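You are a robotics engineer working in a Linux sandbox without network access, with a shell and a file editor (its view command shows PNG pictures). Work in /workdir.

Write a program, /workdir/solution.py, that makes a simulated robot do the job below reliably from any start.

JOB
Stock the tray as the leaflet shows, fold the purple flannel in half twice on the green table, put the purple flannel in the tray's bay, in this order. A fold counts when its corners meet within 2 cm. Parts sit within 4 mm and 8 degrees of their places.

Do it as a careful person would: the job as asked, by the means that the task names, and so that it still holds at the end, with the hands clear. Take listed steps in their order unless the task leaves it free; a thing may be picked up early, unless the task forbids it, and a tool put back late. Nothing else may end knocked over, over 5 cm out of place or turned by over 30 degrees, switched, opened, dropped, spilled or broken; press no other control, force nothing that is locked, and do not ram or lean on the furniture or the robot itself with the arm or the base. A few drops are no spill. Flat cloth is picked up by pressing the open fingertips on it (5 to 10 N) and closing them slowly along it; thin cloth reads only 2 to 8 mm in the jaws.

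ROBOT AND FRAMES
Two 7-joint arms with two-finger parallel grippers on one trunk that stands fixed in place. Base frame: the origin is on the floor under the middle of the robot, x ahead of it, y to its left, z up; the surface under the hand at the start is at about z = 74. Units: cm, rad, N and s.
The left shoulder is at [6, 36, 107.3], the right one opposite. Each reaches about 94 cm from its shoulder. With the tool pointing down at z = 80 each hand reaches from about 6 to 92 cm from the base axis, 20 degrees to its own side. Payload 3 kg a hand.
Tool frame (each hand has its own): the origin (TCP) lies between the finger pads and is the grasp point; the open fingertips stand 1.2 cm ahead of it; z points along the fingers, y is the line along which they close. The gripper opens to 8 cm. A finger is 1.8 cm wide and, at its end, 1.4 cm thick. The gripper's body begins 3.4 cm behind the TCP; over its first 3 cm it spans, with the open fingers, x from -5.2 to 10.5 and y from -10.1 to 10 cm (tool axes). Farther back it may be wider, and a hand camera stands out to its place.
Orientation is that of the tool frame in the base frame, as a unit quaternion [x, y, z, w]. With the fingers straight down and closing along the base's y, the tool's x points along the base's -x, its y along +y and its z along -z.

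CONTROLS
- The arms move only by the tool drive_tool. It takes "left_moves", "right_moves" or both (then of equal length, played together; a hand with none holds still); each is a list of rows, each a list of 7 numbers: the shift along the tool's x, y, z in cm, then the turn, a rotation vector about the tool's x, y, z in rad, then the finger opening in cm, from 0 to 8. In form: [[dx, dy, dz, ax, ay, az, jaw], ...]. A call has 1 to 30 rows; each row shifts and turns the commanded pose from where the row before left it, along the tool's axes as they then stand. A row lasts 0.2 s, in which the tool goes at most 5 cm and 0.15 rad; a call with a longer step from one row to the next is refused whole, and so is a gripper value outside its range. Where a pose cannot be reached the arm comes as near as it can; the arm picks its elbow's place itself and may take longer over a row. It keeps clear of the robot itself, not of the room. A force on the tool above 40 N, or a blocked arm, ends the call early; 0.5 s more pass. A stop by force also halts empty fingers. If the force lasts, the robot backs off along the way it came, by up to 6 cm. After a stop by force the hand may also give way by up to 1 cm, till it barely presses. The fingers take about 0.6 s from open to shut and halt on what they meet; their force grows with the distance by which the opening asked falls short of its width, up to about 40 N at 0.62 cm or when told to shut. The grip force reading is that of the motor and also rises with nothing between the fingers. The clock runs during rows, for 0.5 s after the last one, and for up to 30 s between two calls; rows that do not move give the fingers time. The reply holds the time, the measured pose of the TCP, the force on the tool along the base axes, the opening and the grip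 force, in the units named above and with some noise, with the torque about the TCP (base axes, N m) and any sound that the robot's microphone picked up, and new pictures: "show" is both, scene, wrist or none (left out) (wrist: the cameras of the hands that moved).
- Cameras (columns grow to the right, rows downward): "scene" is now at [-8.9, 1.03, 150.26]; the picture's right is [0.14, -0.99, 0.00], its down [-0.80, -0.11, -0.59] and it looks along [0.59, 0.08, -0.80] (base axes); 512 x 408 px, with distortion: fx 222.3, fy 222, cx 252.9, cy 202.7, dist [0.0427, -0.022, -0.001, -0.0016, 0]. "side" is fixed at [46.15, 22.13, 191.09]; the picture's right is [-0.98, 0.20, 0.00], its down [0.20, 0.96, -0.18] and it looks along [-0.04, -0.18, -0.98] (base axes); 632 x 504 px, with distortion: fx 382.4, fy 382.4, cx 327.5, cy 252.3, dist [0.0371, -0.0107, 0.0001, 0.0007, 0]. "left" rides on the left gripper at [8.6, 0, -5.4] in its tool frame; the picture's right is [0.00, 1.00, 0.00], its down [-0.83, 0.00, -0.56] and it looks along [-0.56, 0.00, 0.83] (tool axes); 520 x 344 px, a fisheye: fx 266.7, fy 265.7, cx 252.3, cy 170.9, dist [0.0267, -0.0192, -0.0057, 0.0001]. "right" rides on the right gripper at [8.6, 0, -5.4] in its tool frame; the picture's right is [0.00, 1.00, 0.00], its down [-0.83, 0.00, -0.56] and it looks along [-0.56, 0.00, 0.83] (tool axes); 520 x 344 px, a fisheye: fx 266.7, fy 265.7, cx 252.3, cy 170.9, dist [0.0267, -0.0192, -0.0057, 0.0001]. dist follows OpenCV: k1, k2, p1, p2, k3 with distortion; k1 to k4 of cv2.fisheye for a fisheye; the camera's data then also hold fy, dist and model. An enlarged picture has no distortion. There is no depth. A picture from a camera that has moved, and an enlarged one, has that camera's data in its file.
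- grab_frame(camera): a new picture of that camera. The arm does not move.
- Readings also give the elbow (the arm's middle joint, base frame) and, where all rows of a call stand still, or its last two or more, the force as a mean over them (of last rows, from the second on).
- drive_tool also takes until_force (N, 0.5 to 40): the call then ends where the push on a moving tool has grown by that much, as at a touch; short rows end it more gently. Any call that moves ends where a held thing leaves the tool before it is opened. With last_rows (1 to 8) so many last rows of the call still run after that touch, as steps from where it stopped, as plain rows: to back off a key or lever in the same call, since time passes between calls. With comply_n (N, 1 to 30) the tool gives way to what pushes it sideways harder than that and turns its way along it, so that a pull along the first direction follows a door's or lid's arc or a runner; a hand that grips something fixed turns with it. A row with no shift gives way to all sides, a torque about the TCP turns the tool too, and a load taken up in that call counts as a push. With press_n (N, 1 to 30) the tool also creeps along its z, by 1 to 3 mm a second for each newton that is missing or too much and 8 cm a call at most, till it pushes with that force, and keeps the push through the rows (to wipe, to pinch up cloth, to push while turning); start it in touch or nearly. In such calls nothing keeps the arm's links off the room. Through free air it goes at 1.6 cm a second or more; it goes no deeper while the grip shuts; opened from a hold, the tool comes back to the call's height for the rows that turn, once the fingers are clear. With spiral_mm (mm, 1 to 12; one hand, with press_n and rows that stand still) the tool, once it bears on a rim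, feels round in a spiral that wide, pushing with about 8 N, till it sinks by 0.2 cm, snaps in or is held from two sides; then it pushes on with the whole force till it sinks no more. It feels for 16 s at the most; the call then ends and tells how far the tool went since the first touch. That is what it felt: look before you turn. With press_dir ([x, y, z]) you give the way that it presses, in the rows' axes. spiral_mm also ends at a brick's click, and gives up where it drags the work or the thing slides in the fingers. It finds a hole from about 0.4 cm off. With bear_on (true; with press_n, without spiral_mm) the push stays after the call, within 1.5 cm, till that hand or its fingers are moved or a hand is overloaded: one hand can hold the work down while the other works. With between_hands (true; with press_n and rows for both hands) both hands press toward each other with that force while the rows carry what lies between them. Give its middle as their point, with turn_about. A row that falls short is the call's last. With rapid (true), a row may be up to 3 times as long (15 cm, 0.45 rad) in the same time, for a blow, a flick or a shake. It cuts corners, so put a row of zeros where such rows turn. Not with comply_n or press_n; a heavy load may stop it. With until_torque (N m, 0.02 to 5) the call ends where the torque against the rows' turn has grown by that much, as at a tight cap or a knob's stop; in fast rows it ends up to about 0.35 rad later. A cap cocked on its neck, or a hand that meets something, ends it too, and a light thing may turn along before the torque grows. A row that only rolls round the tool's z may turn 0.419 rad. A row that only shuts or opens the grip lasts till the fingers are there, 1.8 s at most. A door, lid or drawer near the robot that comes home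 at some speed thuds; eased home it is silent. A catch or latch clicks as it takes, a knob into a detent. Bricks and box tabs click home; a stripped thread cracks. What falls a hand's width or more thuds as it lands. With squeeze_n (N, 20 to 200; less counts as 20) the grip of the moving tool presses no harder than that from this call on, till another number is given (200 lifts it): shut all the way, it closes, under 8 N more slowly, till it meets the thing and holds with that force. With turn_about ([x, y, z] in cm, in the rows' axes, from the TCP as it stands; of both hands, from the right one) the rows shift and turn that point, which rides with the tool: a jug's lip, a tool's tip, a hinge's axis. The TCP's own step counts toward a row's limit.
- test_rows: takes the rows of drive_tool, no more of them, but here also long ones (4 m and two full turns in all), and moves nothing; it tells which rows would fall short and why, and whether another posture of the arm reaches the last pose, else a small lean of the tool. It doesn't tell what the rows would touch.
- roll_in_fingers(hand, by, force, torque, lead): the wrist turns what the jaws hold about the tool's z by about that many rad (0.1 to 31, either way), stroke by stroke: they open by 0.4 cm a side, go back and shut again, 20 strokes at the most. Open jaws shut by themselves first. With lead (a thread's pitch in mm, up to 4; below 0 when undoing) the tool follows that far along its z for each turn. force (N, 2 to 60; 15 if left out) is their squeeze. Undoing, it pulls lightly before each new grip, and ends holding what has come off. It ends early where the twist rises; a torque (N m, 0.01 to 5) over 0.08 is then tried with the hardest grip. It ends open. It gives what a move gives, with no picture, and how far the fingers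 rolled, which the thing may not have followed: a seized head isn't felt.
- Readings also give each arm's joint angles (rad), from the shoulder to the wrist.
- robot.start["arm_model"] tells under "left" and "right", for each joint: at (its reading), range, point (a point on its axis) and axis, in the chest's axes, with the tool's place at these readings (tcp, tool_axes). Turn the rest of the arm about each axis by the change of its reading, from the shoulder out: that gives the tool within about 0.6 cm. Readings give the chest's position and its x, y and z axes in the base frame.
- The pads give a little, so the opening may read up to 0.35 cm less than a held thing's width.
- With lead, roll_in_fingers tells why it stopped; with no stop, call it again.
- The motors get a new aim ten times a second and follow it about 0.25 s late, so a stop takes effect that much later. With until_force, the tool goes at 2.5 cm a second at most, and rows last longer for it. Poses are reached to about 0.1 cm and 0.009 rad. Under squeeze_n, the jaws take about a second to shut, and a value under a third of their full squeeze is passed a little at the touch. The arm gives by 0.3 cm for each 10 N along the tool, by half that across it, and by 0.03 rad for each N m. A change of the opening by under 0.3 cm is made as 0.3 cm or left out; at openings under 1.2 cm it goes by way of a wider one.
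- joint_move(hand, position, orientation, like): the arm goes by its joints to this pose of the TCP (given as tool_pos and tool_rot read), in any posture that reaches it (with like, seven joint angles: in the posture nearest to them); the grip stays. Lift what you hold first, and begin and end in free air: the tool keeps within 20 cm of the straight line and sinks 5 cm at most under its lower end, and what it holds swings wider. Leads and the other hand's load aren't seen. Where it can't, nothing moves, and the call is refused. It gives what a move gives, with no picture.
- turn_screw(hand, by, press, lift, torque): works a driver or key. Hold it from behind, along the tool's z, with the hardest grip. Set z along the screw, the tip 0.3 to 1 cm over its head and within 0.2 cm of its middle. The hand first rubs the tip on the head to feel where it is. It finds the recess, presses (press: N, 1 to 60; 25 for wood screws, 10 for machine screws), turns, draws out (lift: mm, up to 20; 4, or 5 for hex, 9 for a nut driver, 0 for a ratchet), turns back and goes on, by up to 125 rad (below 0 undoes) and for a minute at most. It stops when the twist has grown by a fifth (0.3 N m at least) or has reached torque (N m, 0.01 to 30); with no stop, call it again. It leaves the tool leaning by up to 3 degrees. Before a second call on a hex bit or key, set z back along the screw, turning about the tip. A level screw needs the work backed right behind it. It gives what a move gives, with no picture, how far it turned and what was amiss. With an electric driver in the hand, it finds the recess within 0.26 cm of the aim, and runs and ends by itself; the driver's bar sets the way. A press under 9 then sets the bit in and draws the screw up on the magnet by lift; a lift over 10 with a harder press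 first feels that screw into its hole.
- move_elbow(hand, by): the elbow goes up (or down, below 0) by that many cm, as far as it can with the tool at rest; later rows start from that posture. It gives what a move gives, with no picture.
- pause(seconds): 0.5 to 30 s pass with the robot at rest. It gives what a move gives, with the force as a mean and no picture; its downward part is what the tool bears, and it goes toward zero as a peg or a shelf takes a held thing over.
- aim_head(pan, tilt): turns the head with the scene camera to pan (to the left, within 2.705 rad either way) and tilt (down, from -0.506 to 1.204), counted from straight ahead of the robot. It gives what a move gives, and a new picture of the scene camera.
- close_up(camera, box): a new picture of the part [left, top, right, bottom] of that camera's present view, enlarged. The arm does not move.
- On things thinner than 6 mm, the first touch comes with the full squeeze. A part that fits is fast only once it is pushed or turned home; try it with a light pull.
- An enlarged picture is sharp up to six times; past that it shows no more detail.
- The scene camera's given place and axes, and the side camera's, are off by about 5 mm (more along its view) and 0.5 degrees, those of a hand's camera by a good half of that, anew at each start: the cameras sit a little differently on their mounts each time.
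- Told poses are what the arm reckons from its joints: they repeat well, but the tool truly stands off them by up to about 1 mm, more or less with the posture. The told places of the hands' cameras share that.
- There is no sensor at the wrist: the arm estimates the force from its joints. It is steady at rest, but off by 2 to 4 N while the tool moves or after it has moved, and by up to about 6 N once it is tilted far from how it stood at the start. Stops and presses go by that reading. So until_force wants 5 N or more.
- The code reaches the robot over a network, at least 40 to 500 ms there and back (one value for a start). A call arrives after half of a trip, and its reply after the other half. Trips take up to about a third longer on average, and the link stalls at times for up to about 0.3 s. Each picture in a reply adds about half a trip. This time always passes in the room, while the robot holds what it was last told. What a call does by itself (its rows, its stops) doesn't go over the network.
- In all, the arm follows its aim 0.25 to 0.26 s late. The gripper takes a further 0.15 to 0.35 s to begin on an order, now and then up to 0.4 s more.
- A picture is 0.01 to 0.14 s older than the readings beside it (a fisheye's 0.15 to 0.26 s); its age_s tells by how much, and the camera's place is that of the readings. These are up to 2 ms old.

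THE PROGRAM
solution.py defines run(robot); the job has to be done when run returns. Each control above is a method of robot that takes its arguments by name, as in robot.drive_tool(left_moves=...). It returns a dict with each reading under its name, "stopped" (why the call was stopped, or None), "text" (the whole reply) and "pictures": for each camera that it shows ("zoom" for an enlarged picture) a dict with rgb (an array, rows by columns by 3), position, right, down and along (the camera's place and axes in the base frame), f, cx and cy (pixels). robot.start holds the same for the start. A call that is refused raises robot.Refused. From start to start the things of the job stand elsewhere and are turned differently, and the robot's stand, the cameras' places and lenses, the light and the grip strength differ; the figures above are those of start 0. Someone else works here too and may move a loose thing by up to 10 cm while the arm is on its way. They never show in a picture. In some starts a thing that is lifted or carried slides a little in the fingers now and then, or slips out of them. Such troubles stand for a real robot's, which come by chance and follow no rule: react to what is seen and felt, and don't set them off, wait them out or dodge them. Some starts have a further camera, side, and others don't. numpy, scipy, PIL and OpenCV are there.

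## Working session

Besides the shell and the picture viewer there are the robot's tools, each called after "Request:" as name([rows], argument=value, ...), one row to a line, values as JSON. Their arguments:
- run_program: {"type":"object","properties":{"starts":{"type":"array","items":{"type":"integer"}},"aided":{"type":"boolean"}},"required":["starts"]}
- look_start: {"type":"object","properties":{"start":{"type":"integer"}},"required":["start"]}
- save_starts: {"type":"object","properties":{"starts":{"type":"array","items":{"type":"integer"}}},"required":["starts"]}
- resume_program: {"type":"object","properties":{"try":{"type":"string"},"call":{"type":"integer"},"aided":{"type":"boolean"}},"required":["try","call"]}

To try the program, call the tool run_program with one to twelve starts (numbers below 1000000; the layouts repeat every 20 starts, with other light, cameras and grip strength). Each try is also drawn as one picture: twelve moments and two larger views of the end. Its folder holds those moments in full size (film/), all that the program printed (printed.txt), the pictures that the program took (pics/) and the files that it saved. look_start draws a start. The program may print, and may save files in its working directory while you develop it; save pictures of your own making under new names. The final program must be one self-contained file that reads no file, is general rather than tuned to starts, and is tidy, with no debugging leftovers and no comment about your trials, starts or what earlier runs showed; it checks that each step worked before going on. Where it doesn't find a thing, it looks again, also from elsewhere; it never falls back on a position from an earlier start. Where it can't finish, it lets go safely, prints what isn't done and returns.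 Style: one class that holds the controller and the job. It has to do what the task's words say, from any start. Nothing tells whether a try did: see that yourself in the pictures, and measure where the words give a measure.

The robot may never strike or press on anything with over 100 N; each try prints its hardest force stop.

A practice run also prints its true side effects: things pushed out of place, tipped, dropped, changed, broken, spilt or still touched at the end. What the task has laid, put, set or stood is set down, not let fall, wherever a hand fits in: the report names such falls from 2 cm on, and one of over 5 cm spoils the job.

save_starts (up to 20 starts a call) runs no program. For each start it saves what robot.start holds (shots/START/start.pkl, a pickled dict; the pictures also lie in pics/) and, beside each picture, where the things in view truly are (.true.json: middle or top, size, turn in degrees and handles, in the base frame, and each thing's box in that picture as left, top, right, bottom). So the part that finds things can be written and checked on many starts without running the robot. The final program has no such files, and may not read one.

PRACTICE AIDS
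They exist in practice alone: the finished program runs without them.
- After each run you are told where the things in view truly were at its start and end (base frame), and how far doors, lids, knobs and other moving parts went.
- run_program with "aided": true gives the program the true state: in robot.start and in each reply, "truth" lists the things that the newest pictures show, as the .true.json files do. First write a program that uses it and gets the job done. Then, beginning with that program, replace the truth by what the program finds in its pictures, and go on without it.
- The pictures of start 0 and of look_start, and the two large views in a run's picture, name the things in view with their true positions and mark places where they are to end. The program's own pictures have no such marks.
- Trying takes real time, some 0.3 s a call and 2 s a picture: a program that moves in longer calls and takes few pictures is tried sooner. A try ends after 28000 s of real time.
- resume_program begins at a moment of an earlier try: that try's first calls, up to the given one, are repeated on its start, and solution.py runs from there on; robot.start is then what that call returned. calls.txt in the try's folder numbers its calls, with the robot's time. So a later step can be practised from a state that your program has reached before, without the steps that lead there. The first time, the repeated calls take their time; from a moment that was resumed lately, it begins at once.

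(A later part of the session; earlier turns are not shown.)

```bash
cd /workdir; for s in 195 199; do echo == $s; grep -E "^(yellow|black|pink|green|tumbler|dish|soap|END|FINAL)|STOP|plan|down|check|LOST|Error|slide|not seen|aside|label|MOVED" runs/045_start$s/log.txt | cut -c1-140; done
```

```text
== 195
yellow t 40.4
  plan cost 1.9 pitch 0 yaw -18 place yaw -30
  plan cost 2.0 pitch 0 yaw -37 place yaw 40
  label turn -1 doubt 2 E[0.1  0.05 0.  ] y-1 t0/0
  down (0, 0) above 0.15 [-0.4, 1.0, 1.4]
  check [-0.04 -0.07  0.  ] turn 4.3 doubt 3
black t 82.0
  plan cost 1.7 pitch 0 yaw -86 place yaw -30
  MOVED tumbler 0.89 E[0.09 0.01 0.  ] y0 t0/0
  plan cost 2.7 pitch 0 yaw 45 spot [55.52  5.02 74.6 ] tilt 0
  plan cost 6.8 pitch 0 yaw -128 place yaw 30
pink t 110.2
  plan cost 1.7 pitch 0 yaw 12 place yaw 40
  plan cost 2.0 pitch 0 yaw 159 place yaw -30
  plan cost 1.8 pitch 0 yaw -102 place yaw 40
  label turn -1 doubt 2 E[ 0.04 -0.08  0.  ] y-0 t0/0
  down (0, 0) above 0.22 [0.5, 0.5, 1.1]
  check [-0.05 -0.12  0.  ] turn 4.1 doubt 2
green t 156.0
  plan cost 1.6 pitch 0 yaw -26 place yaw -30
  plan cost 1.7 pitch 0 yaw -17 place yaw -40
  label turn 1 doubt 2 E[0.14 0.06 0.  ] y1 t0/0
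  down (0, 0) above 0.10 [0.7, 0.0, 0.4]
  check [ 0.07 -0.    0.  ] turn 0.3 doubt 3
black t 186.1
  plan cost 6.8 pitch 0 yaw -129 place yaw 30
black t 199.3
  plan cost 6.8 pitch 0 yaw -128 place yaw 30
black t 217.2
  plan cost 6.8 pitch 0 yaw -128 place yaw 30
  down (0, 0) above -0.00 [1.2, 0.4, 1.1]
  check [0.08 0.04 0.  ] turn -6.5 doubt 4
tumbler t 252.0
  plan cost 2.4 pitch 0 yaw -60 place yaw 0
  down (0, 0) above 0.02 [-1.3, -0.2, 0.6]
  check [ 0.08 -0.01  0.  ] turn 0.0 doubt 0
dish t 280.7
  plan cost 5.9 pitch -24 yaw -170 place yaw -90
  down (0, 0) above -0.00 [1.3, 1.0, 0.8]
  check [-0.01  0.02  0.  ] turn -0.2 doubt 0
soap t 311.4
  plan cost 3.4 pitch 0 yaw -121 place yaw 0
  down (0, 0) above 0.04 [0.3, 0.1, 0.2]
  check [-0.59 -0.27  1.7 ] turn 0.2 doubt 0
soap t 341.3
  plan cost 4.5 pitch 0 yaw 1 place yaw 0
  no plan
  plan cost 4.5 pitch 0 yaw 0 place yaw 0
  no plan
  no plan
  no plan
soap t 374.6
  no plan
  no plan
  no plan
  no plan
soap t 401.9
  no plan
  no plan
soap t 412.8
  no plan
  no plan
  no plan
  plan cost 4.4 pitch 0 yaw 0 place yaw 0
  no plan
soap t 446.4
  no plan
  no plan
  no plan
  no plan
soap t 474.2
  no plan
  no plan
  no plan
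  plan cost 4.5 pitch 0 yaw 0 place yaw 0
  no plan
soap t 506.8
  no plan
  no plan
soap t 517.8
  no plan
  no plan
  no plan
  no plan
  check [-0.09 -0.04  0.  ] turn 0.0 doubt 0
  check [ 0.04 -0.    0.  ] turn -0.0 doubt 0
  check [0.06 0.1  0.  ] turn -0.0 doubt 0
  check [0.03 0.02 0.  ] turn -0.4 doubt 0
  check [-0.1  -0.02  0.  ] turn 0.0 doubt 0
  check [ 0.06 -0.07  0.  ] turn 0.0 doubt 0
FINAL yellow [-0.1 -0.1  0. ] yaw 3.0 tilt 0
FINAL black [0.1 0.  0. ] yaw -9.0 tilt 0
FINAL pink [-0.1 -0.2  0. ] yaw 2.0 tilt 0
FINAL green [ 0.1 -0.1  0. ] yaw 0.0 tilt 0
FINAL tumbler [0.  0.1 0. ] yaw 11.0 tilt 0
FINAL dish [0.1  0.08 0.  ] yaw 0.0 tilt 0
FINAL soap [ 0.2  -0.32 -0.  ] yaw 180.0 tilt 0
    if self.reading['t'] > CAP[0]: CAP[0] = 1e9; raise LookupError('late')  #DBG
LookupError: late
FINAL yellow [-0.1 -0.1  0. ] yaw 3.0 tilt 0
FINAL black [0.1 0.  0. ] yaw -9.0 tilt 0
FINAL pink [-0.1 -0.2  0. ] yaw 2.0 tilt 0
FINAL green [ 0.1 -0.1  0. ] yaw 0.0 tilt 0
FINAL tumbler [0.  0.1 0. ] yaw 11.0 tilt 0
FINAL dish [0.1  0.08 0.  ] yaw 0.0 tilt 0
FINAL soap [ 0.2  -0.32 -0.  ] yaw 180.0 tilt 0
END False 6 t 871.7
== 199
yellow t 32.7
  plan cost 1.9 pitch 0 yaw -62 place yaw -40
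  plan cost 2.8 pitch 0 yaw 53 place yaw -70
  label turn -1 doubt 2 E[-0.11 -0.13  0.  ] y1 t0/0
  down (0, 0) above 0.28 [-0.4, -0.2, 1.2]
  check [0.03 0.07 0.  ] turn -0.8 doubt 2
black t 70.7
  plan cost 1.6 pitch 0 yaw -17 place yaw -30
  plan cost 2.0 pitch 0 yaw -100 place yaw 30
  label turn -0 doubt 2 E[ 0.02 -0.03  0.  ] y0 t0/0
  down (0, 0) above 0.27 [-1.7, -0.9, 1.3]
  check [-0.07 -0.11  0.  ] turn 2.7 doubt 3
pink t 97.4
  plan cost 6.7 pitch 0 yaw -109 place yaw -120
  plan cost 1.9 pitch 0 yaw -78 place yaw 30
  label turn 1 doubt 2 E[ 0.02 -0.13  0.  ] y-1 t0/0
  down (0, 0) above 0.15 [-0.5, -0.3, 1.3]
  check [-0.08 -0.    0.  ] turn 2.8 doubt 3
green t 126.0
  plan cost 1.9 pitch 0 yaw 24 place yaw 30
  plan cost 1.1 pitch 0 yaw 35 spot [60.57 14.93 74.6 ] tilt 0
  STOP stopped in row 11 (left hand): the held thing left the tool; the commanded pose is now the measured one
  LOST 0.0
  check [17.25 19.74  0.  ] turn -0.4 doubt 180
green t 143.2
  plan cost 1.9 pitch 0 yaw -30 place yaw -30
  no plan
  no plan
  no plan
  no plan
green t 175.3
  no plan
  no plan
  no plan
  no plan
green t 203.6
  no plan
  no plan
green t 213.6
  no plan
  no plan
  slide [ 0.6 -1.7] down -0.15 [-2.1, 1.6, 6.1]
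  STOP stopped in row 8 (left hand): the force on the tool passed its limit at 40 N (the readings are from after the 
  no plan
  no plan
green t 247.3
  no plan
  no plan
  no plan
  no plan
green t 277.8
  no plan
  no plan
  slide [ 0.96 -1.52] down -0.14 [-2.7, 0.9, 5.6]
  no plan
  no plan
green t 311.0
  no plan
  no plan
green t 321.5
  no plan
  no plan
  slide [ 1.03 -1.47] down 0.44 [0.1, 0.5, 5.9]
  no plan
  no plan
tumbler t 351.7
  plan cost 1.6 pitch 0 yaw -45 place yaw -15
  down (0, 0) above 0.12 [-0.2, -1.1, 0.8]
  check [0.03 0.04 0.  ] turn 0.0 doubt 0
dish t 374.4
  plan cost 5.8 pitch -24 yaw -57 place yaw -90
  down (0, 0) above -0.03 [0.2, -1.5, 0.6]
  check [-0.03  0.05  0.  ] turn -0.5 doubt 0
soap t 397.9
  plan cost 3.4 pitch 0 yaw -22 place yaw 1
  down (0, 0) above 0.04 [-0.1, -1.0, 0.3]
  slide [0.2 0.1] down 0.39 [-1.8, -0.9, 6.0]
  check [-0.1  0.   0. ] turn 1.7 doubt 0
  check [-0.06 -0.12  0.  ] turn 0.0 doubt 0
  check [0.01 0.04 0.  ] turn -0.4 doubt 0
  check [-0.06  0.02  0.  ] turn 0.0 doubt 0
  check [-0.05  0.05  0.  ] turn 4.5 doubt 0
  check [0.09 0.05 0.  ] turn -0.0 doubt 0
  check [0.   0.02 0.  ] turn 0.0 doubt 0
FINAL yellow [0.1 0.  0. ] yaw -2.0 tilt 0
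FINAL black [-0.1 -0.2  0. ] yaw 2.0 tilt 0
FINAL pink [-0.1  0.   0. ] yaw 1.0 tilt 0
FINAL green [16.  19.7 -2.6] yaw -90.0 tilt 90
FINAL tumbler [-0.   0.1  0. ] yaw 236.0 tilt 0
FINAL dish [-0.    0.08  0.  ] yaw 180.0 tilt 0
FINAL soap [-0.    0.08  0.  ] yaw 2.0 tilt 0
  @down   G2.08 [4.6,-15.8,1.2] [[1.3,0.8,0.1],[1.3,-0.5,0.0],[1.7,1.2,1.5]]
  check [-0.07 -0.11  0.  ] turn -0.0 doubt 0
  check [0.01 0.05 0.  ] turn -0.4 doubt 0
  check [-0.04  0.01  0.  ] turn 0.0 doubt 0
  check [-0.05  0.05  0.  ] turn 0.8 doubt 0
  check [0.1  0.06 0.  ] turn -0.0 doubt 0
  check [0.   0.03 0.  ] turn 0.0 doubt 0
FINAL yellow [0.1 0.  0. ] yaw -2.0 tilt 0
FINAL black [-0.1 -0.2  0. ] yaw 2.0 tilt 0
FINAL pink [-0.1  0.   0. ] yaw 1.0 tilt 0
FINAL green [17.1 19.7 -2.7] yaw -90.0 tilt 90
FINAL tumbler [0.  0.1 0. ] yaw 236.0 tilt 0
FINAL dish [0.   0.08 0.  ] yaw 180.0 tilt 0
FINAL soap [0.   0.08 0.  ] yaw 2.0 tilt 0
END True 6 t 735.7
```

```bash
cd /workdir/src; wc -l *.py | head -20; cat b_plan.py
```

```text
   151 a2_cloth.py
   600 a_vision.py
   110 b_plan.py
   774 c_job.py
   449 d_cloth.py
    35 e_main.py
    57 z_debug.py
  2176 total


# ---------------------------------------------------------------- the robot's reach and grasps

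SHOULDERS = {'left': np.array([6, 36, 107.3]), 'right': np.array([6, -36, 107.3])}
MID_ROLL = {'left': -45, 'right': 45}
PARKED = {'left': hand_pose((35, 65, 112), 0), 'right': hand_pose((35, -65, 112), 0)}
WAITING = hand_pose((61, 50, 96), -30)
OVER_PARTS = TABLE + 10
UPRIGHT = 8
TRIES = 9
STROKES = 4
ROUNDS = 100
ROUNDS = 22  #DBG
SOAP_LEAN = 9.5
HOVER = pose((0, 0, -7.5))
EYE = np.array([8.6, 0, -5.4])
NUDGES = ((0, 0), (-0.13, 0), (0.13, 0), (0, 0), (0, 0.13), (0, -0.13), (-0.26, 0), (0.26, 0), (0, 0),
          (-0.15, 0.2), (-0.15, -0.2), (0.15, 0.2), (0.15, -0.2))


def wrist_roll(hand, X):
    """The hand's yaw, counted from the direction of the arm, within the last joint's range."""
    return wrap(yaw_and_lean(X)[0] - heading(X[:3, 3] - SHOULDERS[hand]), MID_ROLL[hand])


def reach_margin(hand, X):
    """How far the pose, and the way up from it, lie within the arm's reach; below zero if they don't."""
    arm = X[:3, 3] - 20.7 * X[:3, 2] - SHOULDERS[hand]
    wrist = arm - 8.8 * unit(np.cross(X[:3, 2], np.cross(UP, arm)))
    return min(norm((*wrist[:2], max(wrist[2], 0))) - 22, 70.3 - norm(wrist),
               (150 - abs(wrist_roll(hand, X) - MID_ROLL[hand])) / 5)


def corners_of(boxes):
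    return np.vstack([apply(X, list(itertools.product(*zip(low, high)))) for X, low, high in boxes])


def route(hand, start, end, height):
    """Poses from start to end: up to the height, round the shoulder with the wrist in its range, and down."""
    shoulder = SHOULDERS[hand][:2]
    ends = [np.array([norm(X[:2, 3] - shoulder), heading(X[:2, 3] - shoulder), max(X[2, 3], height),
                      wrist_roll(hand, X), *yaw_and_lean(X)[1]]) for X in (start, end)]
    count = int(max(apart(start, end)[0] / 4.2, abs(ends[1][1] + ends[1][3] - ends[0][1] - ends[0][3]) / 8)) + 2
    return [hand_pose(at(shoulder + radius * bearing(azimuth), z), azimuth + roll, lean)
            for radius, azimuth, z, roll, *lean in np.linspace(*ends, count)] + [end]


def grasp_family(point, yaws, width, opening, pitches, final=None):
    """Grasps as poses of the tool in the part's frame. Only those with the final pitch take the part to its place."""
    return [SimpleNamespace(width=width, opening=opening, pitch=pitch, final=pitch == final,
                            pose=hand_pose(point, yaw, pitch * bearing(yaw)) @ pose((0, 0, -0.4 * (abs(pitch) > 60))))
            for yaw in yaws for pitch in pitches]


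def hand_at(X, grasp):
    """The hand's pose for a grasp of the part at X. The jaws stay level and right a leaning part as they shut."""
    Y = X @ grasp.pose
    return Y @ pose(turn=(-np.degrees(np.arctan(Y[2, 1] / (Y[2, 2] - 1e-9))), 0, 0))


RAISING_GRASP = hand_pose((-0.4, 0, 5.5), 180, (68, 0))
PITCHES = (0, -22, 22, 35, -68, -78, -90, 90)
GRASPS = {
    **dict.fromkeys(BOTTLES, grasp_family((0, 0, 5.3), range(0, 360, 10), 2.62, 4.2, PITCHES, 0)
                    + [grasp for z in (1.3, 3.3, 5.3)
                       for grasp in grasp_family((0, 0, z), range(0, 360, 10), 2.62, 3.2, (-68, -90, 90, 115, -115, 65))]),
    'tumbler': grasp_family((0, 0, 6.5), range(0, 360, 15), 5.2, 7.0, PITCHES, 0),
    'dish': ([grasp for x in (-3.57, 3.57) for z, pitch, final in ((2.15, 0, 0), (2.42, -24, -24), (2.3, 22, None))
              for grasp in grasp_family((x, 0, z), (90, -90), 0.25, 2.2, (pitch,), final)]
             + grasp_family((0, 0, 1.8), (0, 180), 4.95, 6.6, PITCHES[:4])),
    'soap': (grasp_family((0, 0, 2.9), (0, 180), 3.52, 5.2, (0,), 0)
             + grasp_family((0, 0, 1.8), (0, 180), 3.52, 5.2, PITCHES[:4])
             + grasp_family((0, 0, 1.8), (90, -90), 5.52, 7.2, PITCHES[:4])
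             + grasp_family((0, 0, 1.2), (90, -90), 5.52, 7.2, (-68, -78, 55))),
}

# By the number of layers: how far in from the rim the inner finger lands, the opening, the roll and the TCP's height.
PINCHES = {1: (4.0, 4.5, 0, TABLE + 1.35), 2: (4.0, 4.7, 7, TABLE + 1.55), 4: (7.0, 7.8, 9.7, TABLE + 2.02)}
SPAN = 25.0
LANE = 83.0


def pinch_pose(tip, inward, yaw, layers):
    """The pose in which the open fingers straddle the flannel's rim; they close along inward, looking about yaw."""
    bite, opening, roll, z = PINCHES[layers]
    return hand_pose(at(tip + (bite - opening / 2) * inward, z), wrap(heading(inward) + 90, yaw, 180), roll * inward)


def closing_pose(X, inward, layers, part, scoop):
    """The pose part of the way through a pinch. To scoop, the hand rolls and keeps its outer finger on the table."""
    roll = np.clip(18 * part - 3, 0, 11) * scoop * inward
    Y = pose(X[:3, 3] + at(inward * (PINCHES[layers][1] / 2 - 0.2) * part, 0), (roll[1], -roll[0], 0))
    return Y @ pose(-X[:3, 3]) @ X


def within_reach(hand, place, yaw, lean=(0, 0)):
    """The hand's pose there, leaning from or toward the shoulder as far as its reach needs."""
    outward = unit(np.array(place[:2]) - SHOULDERS[hand][:2])
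    poses = [hand_pose(place, yaw, lean + extra * outward) for extra in sorted(range(-24, 29, 4), key=abs)]
    return max(poses, key=lambda X: min(reach_margin(hand, X), 1.5))


def side_by_side(poses):
    """Whether both arms get to their poses with ease, without one passing over the other hand or the chest."""
    ways = {hand: X[:2, 3] - SHOULDERS[hand][:2] for hand, X in poses.items()}
    between = poses['left'][:2, 3] - poses['right'][:2, 3]
    return heading(ways['left']) > -61 and all(
        reach_margin(hand, poses[hand]) > 1.8 and (between @ bearing(heading(way) + 90) > 18 or side * between @ way < 0)
        for (hand, way), side in zip(sorted(ways.items()), (1, -1)))
```

```bash
cd /workdir/src; cat c_job.py
```

```text
# ---------------------------------------------------------------- the controller and the job

class WelcomeTrayJob:
    """Moves both arms, keeps track of what the cameras have shown, and does the job step by step."""

    def __init__(self, robot):
        self.robot = robot
        self.reading = robot.start
        self.jaw = dict.fromkeys(SHOULDERS, 8.0)
        self.mounts = {camera: np.zeros(6) for camera in ('scene', 'left', 'right')}
        self.scene = self.tray = self.leaflet = self.order = None
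        self.parts = {}
        self.votes = {}
        self.not_at = {name: [] for name in SHAPES}
        self.tries = dict.fromkeys(SHAPES, 0)
        self.stocked = set()
        self.spare_spots = []
        self.front = self.right = self.left = self.flannel = None
        self.dragged = SimpleNamespace(tip=np.zeros(2), inward=np.zeros(2))
        self.area = self.idle = self.doubts = self.carries = 0
        self.laid = self.brought = False
        self.random = np.random.default_rng(0)
        self.folds = 0
        self.fold_yaw = 0

    # ------------------------------------------------------------ moving

    def tool(self, hand):
        X = pose(self.reading[hand + '_tool_pos'])
        X[:3, :3] = Rotation.from_quat(self.reading[hand + '_tool_rot']).as_matrix()
        return X

    def gap(self, hand):
        return self.reading[hand + '_finger_gap']

    def rows(self, paths, step, turn=8.2):
        """Rows for paths given as {hand: [(pose, opening), ...]}, all of one length; notes the last openings."""
        now = {hand: self.tool(hand) for hand in paths}
        rows = {hand: [] for hand in paths}
        for stage in zip(*paths.values()):
            ways = [apart(now[hand], X) for hand, (X, _) in zip(paths, stage)]
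            count = int(max(max(far / step, angle / turn) for far, angle in ways)) + 1
            for hand, (X, opening) in zip(paths, stage):
                self.jaw[hand] = opening = float(np.clip(opening, 0, 8))
                shift = now[hand][:3, :3].T @ (X[:3, 3] - now[hand][:3, 3]) / count
                spin = Rotation.from_matrix(now[hand][:3, :3].T @ X[:3, :3]).as_rotvec() / count
                rows[hand] += [[*Rotation.from_rotvec(-i * spin).apply(shift), *spin, opening] for i in range(count)]
                now[hand] = X
        return {hand: np.array(rows[hand]).tolist() for hand in rows}

    def drive(self, paths, step=4.5, rest=1, **options):
        """Plays the paths; tells whether all hands got to their ends without a stop."""
        rows = self.rows(paths, step)
        way = max(apart(self.tool(hand), path[-1][0])[0] for hand, path in paths.items())
        for hand in paths:
            rows[hand] += [[0.0] * 6 + [self.jaw[hand]]] * rest
        for first in range(0, len(rows[hand]), 30):
            self.reading = self.robot.drive_tool(
                **{hand + '_moves': rows[hand][first:first + 30] for hand in rows}, **options)
            if self.reading['stopped']:
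                if 'as was asked' not in self.reading['stopped']: log('  STOP', self.reading['stopped'][:110])  #DBG
                return False
        misses = np.array([apart(self.tool(hand), path[-1][0]) for hand, path in paths.items()])
        if not (misses < (0.6 + 0.02 * way, 4)).all(): log('  SHORT', misses.ravel(), [p[-1][0][:3, 3] for p in paths.values()])  #DBG
        return bool((misses < (0.6 + 0.02 * way, 4)).all())

    def move(self, hand, poses, opening=None, **options):
        opening = self.jaw[hand] if opening is None else opening
        return self.drive({hand: [(X, opening) for X in poses]}, **options)

    def grip(self, hand, opening):
        self.jaw[hand] = opening
        self.reading = self.robot.drive_tool(**{hand + '_moves': [[0.0] * 6 + [opening]] * 2})

    def way_to(self, hand, end):
        """A route on which the hand passes over all the things."""
        start = self.tool(hand)
        body = corners_of(hand_boxes(np.eye(4), 8))
        height = OVER_PARTS - min((body @ X[2, :3]).min() for X in route(hand, start, end, 0))
        for extra in (0, 5, 10, 15, 20):
            poses = route(hand, start, end, height + extra)
            if self.leaflet is None or min(box_distance(box, apply(self.leaflet, LEAFLET_SKIN)).min()
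                                           for X in poses[:-1] for box in hand_boxes(X, 8)[-3:]) > 1:
                break
        return poses

    def travel(self, hand, end, opening=None):
        poses = self.way_to(hand, end)
        opening = self.jaw[hand] if opening is None else opening
        if self.drive({hand: [(poses[0], self.jaw[hand])] + [(X, opening) for X in poses[1:]]}, rest=2):
            return True
        if self.reading['stopped']:
            return False
        self.untangle(hand, poses[-2])
        return self.move(hand, [end], opening, rest=2)

    def carry(self, shape, held, end):
        """Brings the part in the left hand to the end pose, a little above whatever lies under its way."""
        obstacles, poses = self.obstacles(), route('left', self.tool('left'), end @ inv(held), 0)
        floor = TABLE + 2 if len(self.parts) == len(SHAPES) - 1 else OVER_PARTS
        heights = []
        for X in poses[:-1]:
            boxes = hand_boxes(X, self.gap('left')) + [(X @ held, shape.low, shape.high)]
            near = np.vstack([obstacles[norm(obstacles[:, :2] - X[:2, 3], axis=1) < 26], (0, 0, 0)])
            lifts = floor - corners_of(boxes)[:, 2].min() + np.arange(14)
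            heights.append(X[2, 3] + next((lift for lift in lifts if min(
                box_distance(box, near - lift * UP).min() for box in boxes) > 1.6), lifts[-1]))
        heights = np.maximum(maximum_filter1d(heights, 3), [self.tool('left')[2, 3]] + [0] * (len(heights) - 1))
        over = [raised(X, z - X[2, 3]) for X, z in zip(poses, heights)]
        if not self.move('left', over + poses[-1:], step=3.5, rest=2) and not self.reading['stopped']:
            self.move('left', [raised(self.tool('left'), 15)])
            self.untangle('left', raised(poses[-1], 15))
            self.move('left', poses[-1:], rest=2)

    def untangle(self, hand, X):
        """Goes by the joints to a pose in free air that the rows didn't reach, with the elbow up."""
        side = np.sign(SHOULDERS[hand][1])
        azimuth, roll = np.radians([heading(X[:3, 3] - SHOULDERS[hand]), wrist_roll(hand, X)])
        like = [-side * azimuth, 0.3, 0, 2, 0, 1.2, side * roll]
        log('  untangle', hand, self.reading[hand + '_joint angles'], np.round(like, 2))  #DBG
        try:
            self.reading = self.robot.joint_move(hand=hand, position=X[:3, 3].tolist(), like=list(map(float, like)),
                                                 orientation=Rotation.from_matrix(X[:3, :3]).as_quat().tolist())
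        except self.robot.Refused:
            import traceback; log('  REFUSED', traceback.format_exc()[-200:])  #DBG
            pass

    def raise_elbow(self, hand):
        """Brings the elbow, which drifts aside over many moves, back over the arm."""
        if abs(self.reading[hand + '_joint angles'][2]) > 0.5:
            before = self.reading[hand + '_joint angles'], self.reading[hand + '_elbow']  #DBG
            self.reading = self.robot.move_elbow(hand=hand, by=30)
            log('  elbow', hand, *before, self.reading[hand + '_joint angles'], self.reading[hand + '_elbow'])  #DBG
        if abs(self.reading[hand + '_joint angles'][2]) > 0.8:
            self.untangle(hand, self.tool(hand))

    def park(self, *hands):
        for hand in hands or SHOULDERS:
            if apart(self.tool(hand), PARKED[hand])[0] > 2:
                self.travel(hand, PARKED[hand], 8)

    # ------------------------------------------------------------ looking

    def view_of(self, camera, picture):
        boxes = [box for hand in SHOULDERS
                 for box in hand_boxes(self.tool(hand), self.gap(hand))[:7 if hand == camera else None]]
        if self.leaflet is not None:
            boxes.append((self.leaflet @ FACE, (-1.5, -FACE_HALF - 2, -2), (6, FACE_HALF + 2, FACE_HEIGHT + 1.5)))
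        return make_view(picture, self.mounts[camera], boxes)

    def look(self, camera):
        reply = self.robot.grab_frame(camera=camera)
        note(self, reply)  #DBG
        if self.reading['t'] > CAP[0]: CAP[0] = 1e9; raise LookupError('late')  #DBG
        return self.view_of(camera, reply['pictures'][camera])

    def look_closer(self, camera, view, points):
        """An enlarged picture of the part of the camera's present view that holds the points."""
        pixels = project(view, points)
        size = np.array(view.rgb.shape[1::-1])
        half = np.clip((np.ptp(pixels, axis=0) / size).max() / 2, 0.09, 0.5) * size
        centre = np.clip((pixels.min(0) + pixels.max(0)) / 2, half, size - half)
        reply = self.robot.close_up(camera=camera, box=[int(edge) for edge in (*(centre - half), *(centre + half))])
        return self.view_of(camera, reply['pictures']['zoom'])

    def viewpoint(self, target, yaw, distance, pitch=0, above=0):
        """The pose from which a hand's camera has the target at that distance and angle above its axis."""
        X = hand_pose((0, 0, 0), yaw, pitch * bearing(yaw))
        across, ahead = distance * bearing(124 - above)
        return pose(target - apply(X, EYE + (across, 0, ahead))) @ X

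    def look_down(self, hand, target, distance, turn=0, above=0):
        """Views the target as steeply as the hand's reach allows."""
        yaw = heading(target - SHOULDERS[hand]) + turn
        poses = [self.viewpoint(target, yaw, distance, pitch, above) for pitch in (-22, -12, 0, 12)]
        self.travel(hand, max(poses, key=lambda X: min(reach_margin(hand, X), 1.5)), 8)
        return self.look(hand)

    def obstacles(self, *but):
        """Points all over the things on the table."""
        return np.vstack([apply(self.leaflet, LEAFLET_SKIN), apply(self.tray, TRAY_SKIN)]
                         + [apply(X, SHAPES[name].skin) for name, X in self.parts.items() if name not in but])

    def part_boxes(self, but=None):
        """What may hide the given part or, without one, the tray."""
        boxes = [(X, SHAPES[name].low, SHAPES[name].high) for name, X in self.parts.items() if name != but]
        return boxes + [(self.tray, *block) for block in TRAY_BLOCKS if but]

    def ground(self, name, xy):
        """The height of what a part with its middle over xy rests on."""
        x, y, _ = apply(inv(self.tray), at(xy, 0))
        if abs(x) > 11 or abs(y) > 18:
            return TABLE
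        if name == 'soap' and 'dish' in self.parts and norm(xy[:2] - self.parts['dish'][:2, 3]) < 1.5:
            return self.parts['dish'][2, 3] + 0.5
        sockets = HOLES if name in BOTTLES else [TUMBLER_HOLE] if name == 'tumbler' else [RECESS]
        if y < 3 or norm(np.array(sockets) - (x, y), axis=1).min() < 0.6:
            return TABLE + FLOOR
        return TABLE + (1.4 if x < 0 and y < 12.4 else DECK)

    def survey(self):
        """Finds the tray, the leaflet and the parts with the head's camera, turning it until they show."""
        self.park()
        for pan, tilt in ((0.1, 0.88), (0.35, 0.8), (-0.2, 0.8), (0.1, 0.65)):
            self.reading = self.robot.aim_head(pan=pan, tilt=tilt)
            self.scene = self.look('scene')
            tray = find_tray(self.scene)
            if self.order is None:
                self.leaflet = None
                self.scene = self.view_of('scene', self.scene.picture)
                leaflet = find_leaflet(self.scene)
                if leaflet is not None:
                    rim = apply(leaflet, FACE_CORNERS * (1, 1.1, 1.05))
                    self.order = read_leaflet(self.look_closer('scene', self.scene, rim), leaflet)
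                    self.leaflet = leaflet
                    self.scene = self.view_of('scene', self.scene.picture)
            if tray is not None and self.order is not None:
                if self.tray is None or apart(tray, self.tray)[0] > 1.5:
                    self.move_tray(tray)
                return
        if self.tray is None or self.order is None:
            raise LookupError('the tray or the leaflet was not found')

    def survey_parts(self):
        """Looks over the whole table in enlarged pictures for the parts that aren't in their places yet."""
        self.survey()
        centres = [self.tray[:3, 3] + (-8, y, 0) for y in (27, -5, -37)]
        views = [self.look_closer('scene', self.scene, centre + grid((-19, 16), (-19, 19), [0]).reshape(-1, 3))
                 for centre in centres]
        for name in set(SHAPES) - self.stocked:
            found = [self.match(view, name, xy) for view, centre in zip(views, centres)
                     for xy in colour_spots(view, name, centre, (34, 28))
                     if self.on_table(xy) and all(norm(xy - other) > 3 for other in self.not_at[name])]
            merit, X = max(found, key=lambda match: match[0] - 0.15 * (match[1][2, 3] > TABLE + 0.3), default=(0, None))
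            self.parts.pop(name, None)
            self.votes.pop(name, None)
            if merit > 0.5:
                self.parts[name] = X
                log('survey', name, '%.2f' % merit, err(name, X))  #DBG
        around = np.vstack([disc(radius, TABLE) for radius in (1.5, 4)])
        spots = apply(self.tray, at(grid((-19, -10, 0), np.arange(-37, 38, 9.0)).reshape(-1, 2), 0))
        self.spare_spots = [spot for spot in sorted(spots, key=lambda spot: abs(heading(spot - SHOULDERS['left']) + 10))
                            if self.on_table(spot, 5) and table_top(self.scene, around + at(spot, 0)).mean() > 0.8]

    def on_table(self, xy, margin=0):
        return xy[0] > self.front + margin and xy[1] < self.left - margin

    def match(self, view, name, xy):
        """The merit and the pose of the part if it stands, lies or leans near xy."""
        close = view.picture.get('model') == 'fisheye'
        boxes, z = self.part_boxes(name) if close else (), self.ground(name, xy)
        merit, X = match_part(view, name, xy, z, False, boxes)
        if close and self.seated(name, merit, X):
            return merit, X
        if merit < 0.78 and name != 'dish':
            fallen = match_part(view, name, xy, z, True, boxes)
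            if fallen[0] > merit + (0.15 if name == 'soap' else 0.05):
                merit, X = fallen
        if close and 0.4 < merit < 0.88 and not SHAPES[name].round and self.touches_tray(name, X):
            perched = match_part(view, name, xy, TABLE + WALL, False, boxes)
            merit, X = perched if perched[0] > max(merit + 0.05, 0.8) else (merit, X)
        if close and 0.4 < merit < 0.85 and self.touches_tray(name, X):
            low = min(self.ground(name, xy + 2.5 * bearing(way)) for way in range(0, 360, 90))
            leaning = match_leaning(view, name, X, low, boxes)
            if leaning[0] > max(merit + 0.07, 0.75) and tilt_of(leaning[1]) > UPRIGHT + 2:
                return leaning
< truncated lines 269-505 >
...ne
            if not self.sight(name, view):
                self.not_at[name] = self.not_at[name][-1:] + [apply(self.parts.pop(name), SHAPES[name].middle)[:2]]
                continue
            self.sight_neighbours(name, view)
            if (plan is not None and plan.spot is None and attempt in (1, 2) and name in self.votes
                    and 7 < label_turn(self.votes[name])[1] < 25):
                self.look_at_label(name, plan.grasp)
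            elif plan is not None and (plan.spot is None or attempt > 0):
                X = hand_at(self.parts[name], plan.grasp)
                far, angle = apart(self.tool('left'), X @ HOVER)
                if (far < 1.5 and angle < 15 and (plan.spot is not None or tilt_of(self.parts[name]) < UPRIGHT)
                        and self.strain('left', X, plan.grasp.opening, self.obstacles(name)) < np.inf):
                    return plan
        return None

    def look_at_label(self, name, grasp):
        """Looks from further round the bottle, where an edge of the label shows."""
        poses = [self.parts[name] @ pose(turn=(0, 0, turn)) @ grasp.pose @ HOVER for turn in (-35, 35)]
        self.travel('left', max(poses, key=lambda X: reach_margin('left', X)))
        self.sight(name, self.look('left'))

    def holds(self, grasp, within=0.9):
        return abs(self.gap('left') - grasp.width) < min(within, 0.65 * grasp.width)

    def pick(self, name, plan):
        """Lowers the open hand round the part, sees that it rests as planned, and shuts the jaws."""
        grasp, before = plan.grasp, self.parts[name]
        X = hand_at(before, grasp)
        self.move('left', [X @ pose((0, 0, -5.5))], rest=0)
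        if self.move('left', [X], step=1, until_force=9):
            view = self.look('left')
            merit, found = self.in_hand(name, view, inv(X) @ before)
            turn = doubt = 0
            if merit > 0.45 and name in self.votes and plan.spot is None:
                self.votes[name] /= 2
                place = at((self.tool('left') @ found)[:2, 3], before[2, 3])
                self.parts[name] = self.turn_by_label(name, view, pose(place))
                turn, doubt = heading((inv(before) @ self.parts[name])[:2, 0]), label_turn(self.votes[name])[1]
                log('  label turn %.0f doubt %.0f' % (turn, doubt), err(name, self.parts[name]))  #DBG
            if merit > 0.45 and (abs(turn) < 18 and doubt < 12 or self.tries[name] > 2) or self.tries[name] > 3:
                self.grip('left', 0)
                log('  grip', self.gap('left'), self.reading['left_grip_force'])  #DBG
                if self.holds(grasp, 0.4):
                    plan.held = inv(grasp.pose) @ pose(turn=(0, 0, turn))
                    return True
                self.grip('left', grasp.opening)
        self.move('left', [X @ HOVER])
        return False

    def in_hand(self, name, view, held):
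        """How the part sits between the fingers, as a pose in the tool's frame, and the merit of that find."""
        shape, tool = SHAPES[name], self.tool('left')
        lines, boxes = part_lines(shape, name in self.votes), self.part_boxes(name)
        shifts = grid(span(0.9, 0.15), [0], span(0.6, 0.15)).reshape(-1, 3) @ tool[:3, :3].T

        def fit(start, cant):
            def place(x):
                return tool @ pose(x[:3], x[3:]) @ start

            spread = 0.2, 0.1, 0.3, cant, 2, 4 if shape.round else 0.5
            x, support = fit_edges([view], lines, place, spread, (6, 4, 3, 2), boxes)
            return support - 0.5 * overrun(view, name, place(x), boxes), inv(tool) @ place(x)

        merit, fits = 0, [fit(held, 0.3)]
        slides = [(slid, cant) for slid in (1.2, 2.4) for cant in ((-7, 0, 7) if name in BOTTLES else (0,))]
        for (slid, cant), pitch in itertools.product([(0, 0)] + slides * int(fits[0][0] < 0.75), (0, -18, 18)):
            poses = [tool @ pose((0, 0, slid), (cant, pitch + more, 0)) @ held for more in span(6, 3)]
            likeness, X = search(view, lines, poses, shifts, name, shape.middle, boxes)
            fits.append(fit(inv(tool) @ X, 2 if name in BOTTLES and fits[0][0] < 0.65 else 0.3))
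            merit = max(merit, likeness)
        doubts = [0] + [min(0.05 + np.dot(apart(X @ inv(held), np.eye(4)), (0.13, 0.01)), 0.27) for _, X in fits[1:]]
        support, found = fits[np.argmax(np.array([support for support, _ in fits]) - doubts)]
        log('  held %.2f %.2f' % (merit, support), 'dev', dev(found, held), err(name, tool @ found)); dump(self, view, name, tool @ found, held=held, label=name in self.votes)  #DBG
        return (merit + support) / 2, found

    def seat(self, name, plan):
        """The pose at which the part is let go, and how deep that lies under the rim that it has to pass."""
        if plan.spot is not None:
            return plan.spot, 0
        return self.release_pose(name, plan.turn), {'soap': 0, 'dish': 0.8}.get(name, DECK - FLOOR)

    def line_up(self, name, plan):
        """Carries the part over its seat and looks at both; tells whether it is still held."""
        shape = SHAPES[name]
        for _ in range(3):
            seat, depth = self.seat(name, plan)
            end = raised(seat, depth + 3)
            if apart(self.tool('left') @ plan.held, end)[0] > 3:
                self.carry(shape, plan.held, end)
            else:
                self.move('left', [end @ inv(plan.held)], rest=2)
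            if not self.holds(plan.grasp):
                log('  LOST', self.gap('left'))  #DBG
                return False
            view = self.look('left')
            merit, found = self.in_hand(name, view, plan.held)
            plan.held = found if merit > 0.5 else plan.held
            load = [(self.tool('left') @ plan.held, shape.low, shape.high)]
            if plan.spot is None and not self.sight_tray(view, load):
                self.move('left', [raised(self.tool('left'), 12)], rest=2)
                self.sight_tray(self.look('left'))
            if apart(self.tool('left') @ plan.held, raised(self.seat(name, plan)[0], depth + 3))[0] < 2:
                break
        return True

    def set_down(self, name, plan):
        """Lowers the part until it bears, a little aside where it meets a rim; tells whether it got to its seat."""
        self.parts.pop(name, None)
        for nudge in NUDGES:
            if not (self.line_up(name, plan) if nudge == (0, 0) else self.holds(plan.grasp)):
                return False
            seat, depth = self.seat(name, plan)
            X = seat @ inv(plan.held)
            X = pose(X[:3, :3] @ at(nudge, 0) * (1, 1, 0)) @ X
            dished = name == 'soap' and plan.spot is None
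            if apart(self.tool('left'), X)[0] > depth + 6:
                break
            self.move('left', [raised(X, depth + 0.7)], step=2, until_force=12)
            self.move('left', [raised(X, 0 if dished else -0.35 if depth else -0.8)], step=0.25, until_force=6)
            above = self.tool('left')[2, 3] - X[2, 3]
            log('  down', nudge, 'above %.2f' % above, self.reading['left_ft_force'])  #DBG
            if above < 0.4 or depth == 0 and (self.reading['stopped'] or above < 1.2):
                self.parts[name] = self.goal(name) if dished else seat
                return self.holds(plan.grasp)
            self.move('left', [raised(self.tool('left'), 0.8)], step=1, rest=2)
        self.move('left', [raised(self.tool('left'), 5)], step=2, rest=2)
        return False

    def lower(self, hand):
        """Lowers the hand where it is until what it holds bears."""
        X = self.tool(hand)
        self.move(hand, [raised(X, TABLE + 2 - X[2, 3])], step=1, until_force=6)

    def let_go(self, width):
        self.grip('left', min(width + 1.1, 8))
        self.move('left', [self.tool('left') @ HOVER], step=2.5, rest=2)

    def slide(self, X, shift):
        """Presses the left hand's shut fingertips on what lies just under X and slides it by the level shift."""
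        if self.travel('left', X @ HOVER, 0) and self.move('left', [X], step=1.5, until_force=8):
            self.move('left', [self.tool('left')], rest=10, press_n=6)
            log('  slide', shift, 'down %.2f' % (X[2, 3] - self.tool('left')[2, 3]), self.reading['left_ft_force'])  #DBG
            self.move('left', [pose(at(shift, 0)) @ self.tool('left')], step=0.1 + norm(shift) / 10, rest=2, press_n=6)
        self.move('left', [self.tool('left') @ HOVER], step=2.5, rest=2)

    def centre_soap(self):
        """Slides the soap, which has some play in the dish, to the dish's middle."""
        for _ in range(3):
            shift = self.goal('soap')[:3, 3] - self.parts['soap'][:3, 3]
            if not 0.2 < norm(shift) < 1:
                return
            self.slide(pose(-shift) @ self.goal('soap') @ pose((0, 0.9, 4.2), (SOAP_LEAN, 0, 0))
                       @ hand_pose((0, 0, 0), 0), shift[:2])
            view = self.look_down('left', self.parts['soap'][:3, 3], 22)
            self.sight_tray(view)
            self.sight('soap', view)

    def in_place(self, name, label=True):
        """Whether the part, as last seen, sits in its place. From above, a label's turn shows only roughly."""
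        offset = inv(self.goal(name)) @ self.parts[name]
        turn, doubt = wrap(heading(offset[:, 0]), 0, 180) * (not SHAPES[name].round), 0
        if label and name in self.votes:
            turn, doubt = heading(offset[:, 0]), label_turn(self.votes[name])[1]
        log('  check', offset[:3, 3], 'turn %.1f doubt %.0f' % (turn, doubt))  #DBG
        return (norm(offset[:3, 3]) < (0.7 if name == 'soap' else 0.4) and (abs(turn) < 8 + doubt or doubt > 14)
                and tilt_of(offset) < UPRIGHT)

    def stock_part(self, name, aside=None):
        """One try at bringing the part to its place, or at least nearer to it."""
        self.tries[name] += 1
        if self.tries[name] > 2:
            self.sight_tray(self.look_down('left', self.tray[:3, 3], 32))
        plan = self.approach(name, aside)
        if plan is None and aside is None and name in self.parts and self.tries[name] > 1 and (
                self.tries[name] % 4 and self.draw_clear(name) or self.make_room(name)):
            plan = self.approach(name, aside)
        if plan is None or not self.pick(name, plan):
            return False
        origin = self.parts[name]
        down = self.set_down(name, plan)
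        if not down and self.holds(plan.grasp):
            spare = self.spare_pose(name, plan.grasp)[1] if plan.spot is None else None
            for plan.spot in [origin] if spare is None else [spare, origin]:
                down = down or self.holds(plan.grasp) and self.set_down(name, plan)
        if not down and self.holds(plan.grasp):
            self.lower('left')
        self.let_go(plan.grasp.width)
        self.votes.pop(name, None)
        if name in self.parts and (name == 'soap' or abs(plan.grasp.pitch) > 60):
            view = self.look_down('left', self.parts[name][:3, 3], 22)
        else:
            view = self.look('left')
        if name in self.parts and plan.spot is None:
            self.sight_tray(view)
        if not self.sight(name, view):
            self.parts.pop(name, None)
            return False
        if name == 'soap':
            self.centre_soap()
        return self.in_place(name)

    def draw_clear(self, name):
        """Rolls or slides a part that lies too close to the tray for any grasp away from it; tells whether it did."""
        X, shape, obstacles = self.parts[name], SHAPES[name], self.obstacles(name)
        if shape.round and tilt_of(X) < 45 or not self.touches_tray(name, X, 2.5):
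            return False
        middle, skin = apply(X, shape.middle)[:2], apply(X, shape.skin)
        offsets = middle - obstacles[:, :2]
        way = unit((offsets / (norm(offsets, axis=1, keepdims=True) + 2) ** 4).sum(0))
        shift, top = way * (1.8 if shape.round else 3.5), at(middle - 0.3 * way, skin[:, 2].max() + 1.1)
        poses = [hand_pose(top, heading(way) + turn, -lean * way) for lean in (0, 12, 24) for turn in (0, 180, 90, -90)]
        for Y in poses:
            if all(self.strain('left', pose(at(shift * part, 0)) @ Y, 0, obstacles, 0.1) < np.inf for part in (0, 1)):
                self.slide(Y, shift)
                return True
        return False

    def make_room(self, name):
        """Sets aside the fewest parts that keep the hand from this one; tells whether there were any."""
        place = self.parts[name][:3, 3]
        near = [other for other, X in self.parts.items() if other != name and norm(X[:3, 3] - place) < 19]
        near.sort(key=lambda other: other in self.stocked)
        for blockers in (group for count in range(4) for group in itertools.combinations(near, count)):
            if self.picks(name, *blockers):
                for other in blockers:
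                    log('  aside', other)  #DBG
                    self.stocked.discard(other)
                    self.stock_part(other, place)
                return bool(blockers)
        return False

    def set_up(self):
        """Finds the things and learns how the head's and the left hand's camera sit."""
        stations = ((-55, 22, 0), (0, 30, -15), (0, 18, 0), (55, 22, 0))
        for target in ((0, 11, DECK), (-3, 6, DECK)):
            self.survey()
            if self.calibrate_hand('left', target, stations):
                break
        self.park()
        self.calibrate_head()
        self.front, right, self.left = find_table(self.look('scene'))
        self.right = max(right, self.tray_side() - LANE)
        log('table', self.front, self.right, self.left, self.tray[:2, 3] - (26, 101))  #DBG
        self.survey_parts()

    def stock_tray(self):
        """Takes the leaflet's steps in their order, with several tries for each part."""
        while True:
            steps = [[name for name in step if name not in self.stocked and self.tries[name] < TRIES]
                     for step in (self.order, ['tumbler'], ['dish'], ['soap'] * ('dish' in self.stocked))]
            if not any(steps):
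                return
            name = min(next(step for step in steps if step), key=self.tries.get)
            log(name, 't', self.reading['t'])  #DBG
            if self.stock_part(name):
                self.stocked.add(name)
                self.parts[name] = self.goal(name)

    def check_tray(self):
        """Looks at the stocked parts once more; one that two views show out of its place no longer counts."""
        doubted = set(self.stocked)
        for turn in (0, -45):
            if doubted:
                view = self.look_down('left', apply(self.tray, (0, 11, DECK)), 27, turn)
                self.sight_tray(view)
                doubted = {name for name in doubted if not (self.sight(name, view) and self.in_place(name, False))}
        self.votes = {}
        self.stocked -= doubted
        self.parts.update({name: self.goal(name) for name in self.stocked})
```

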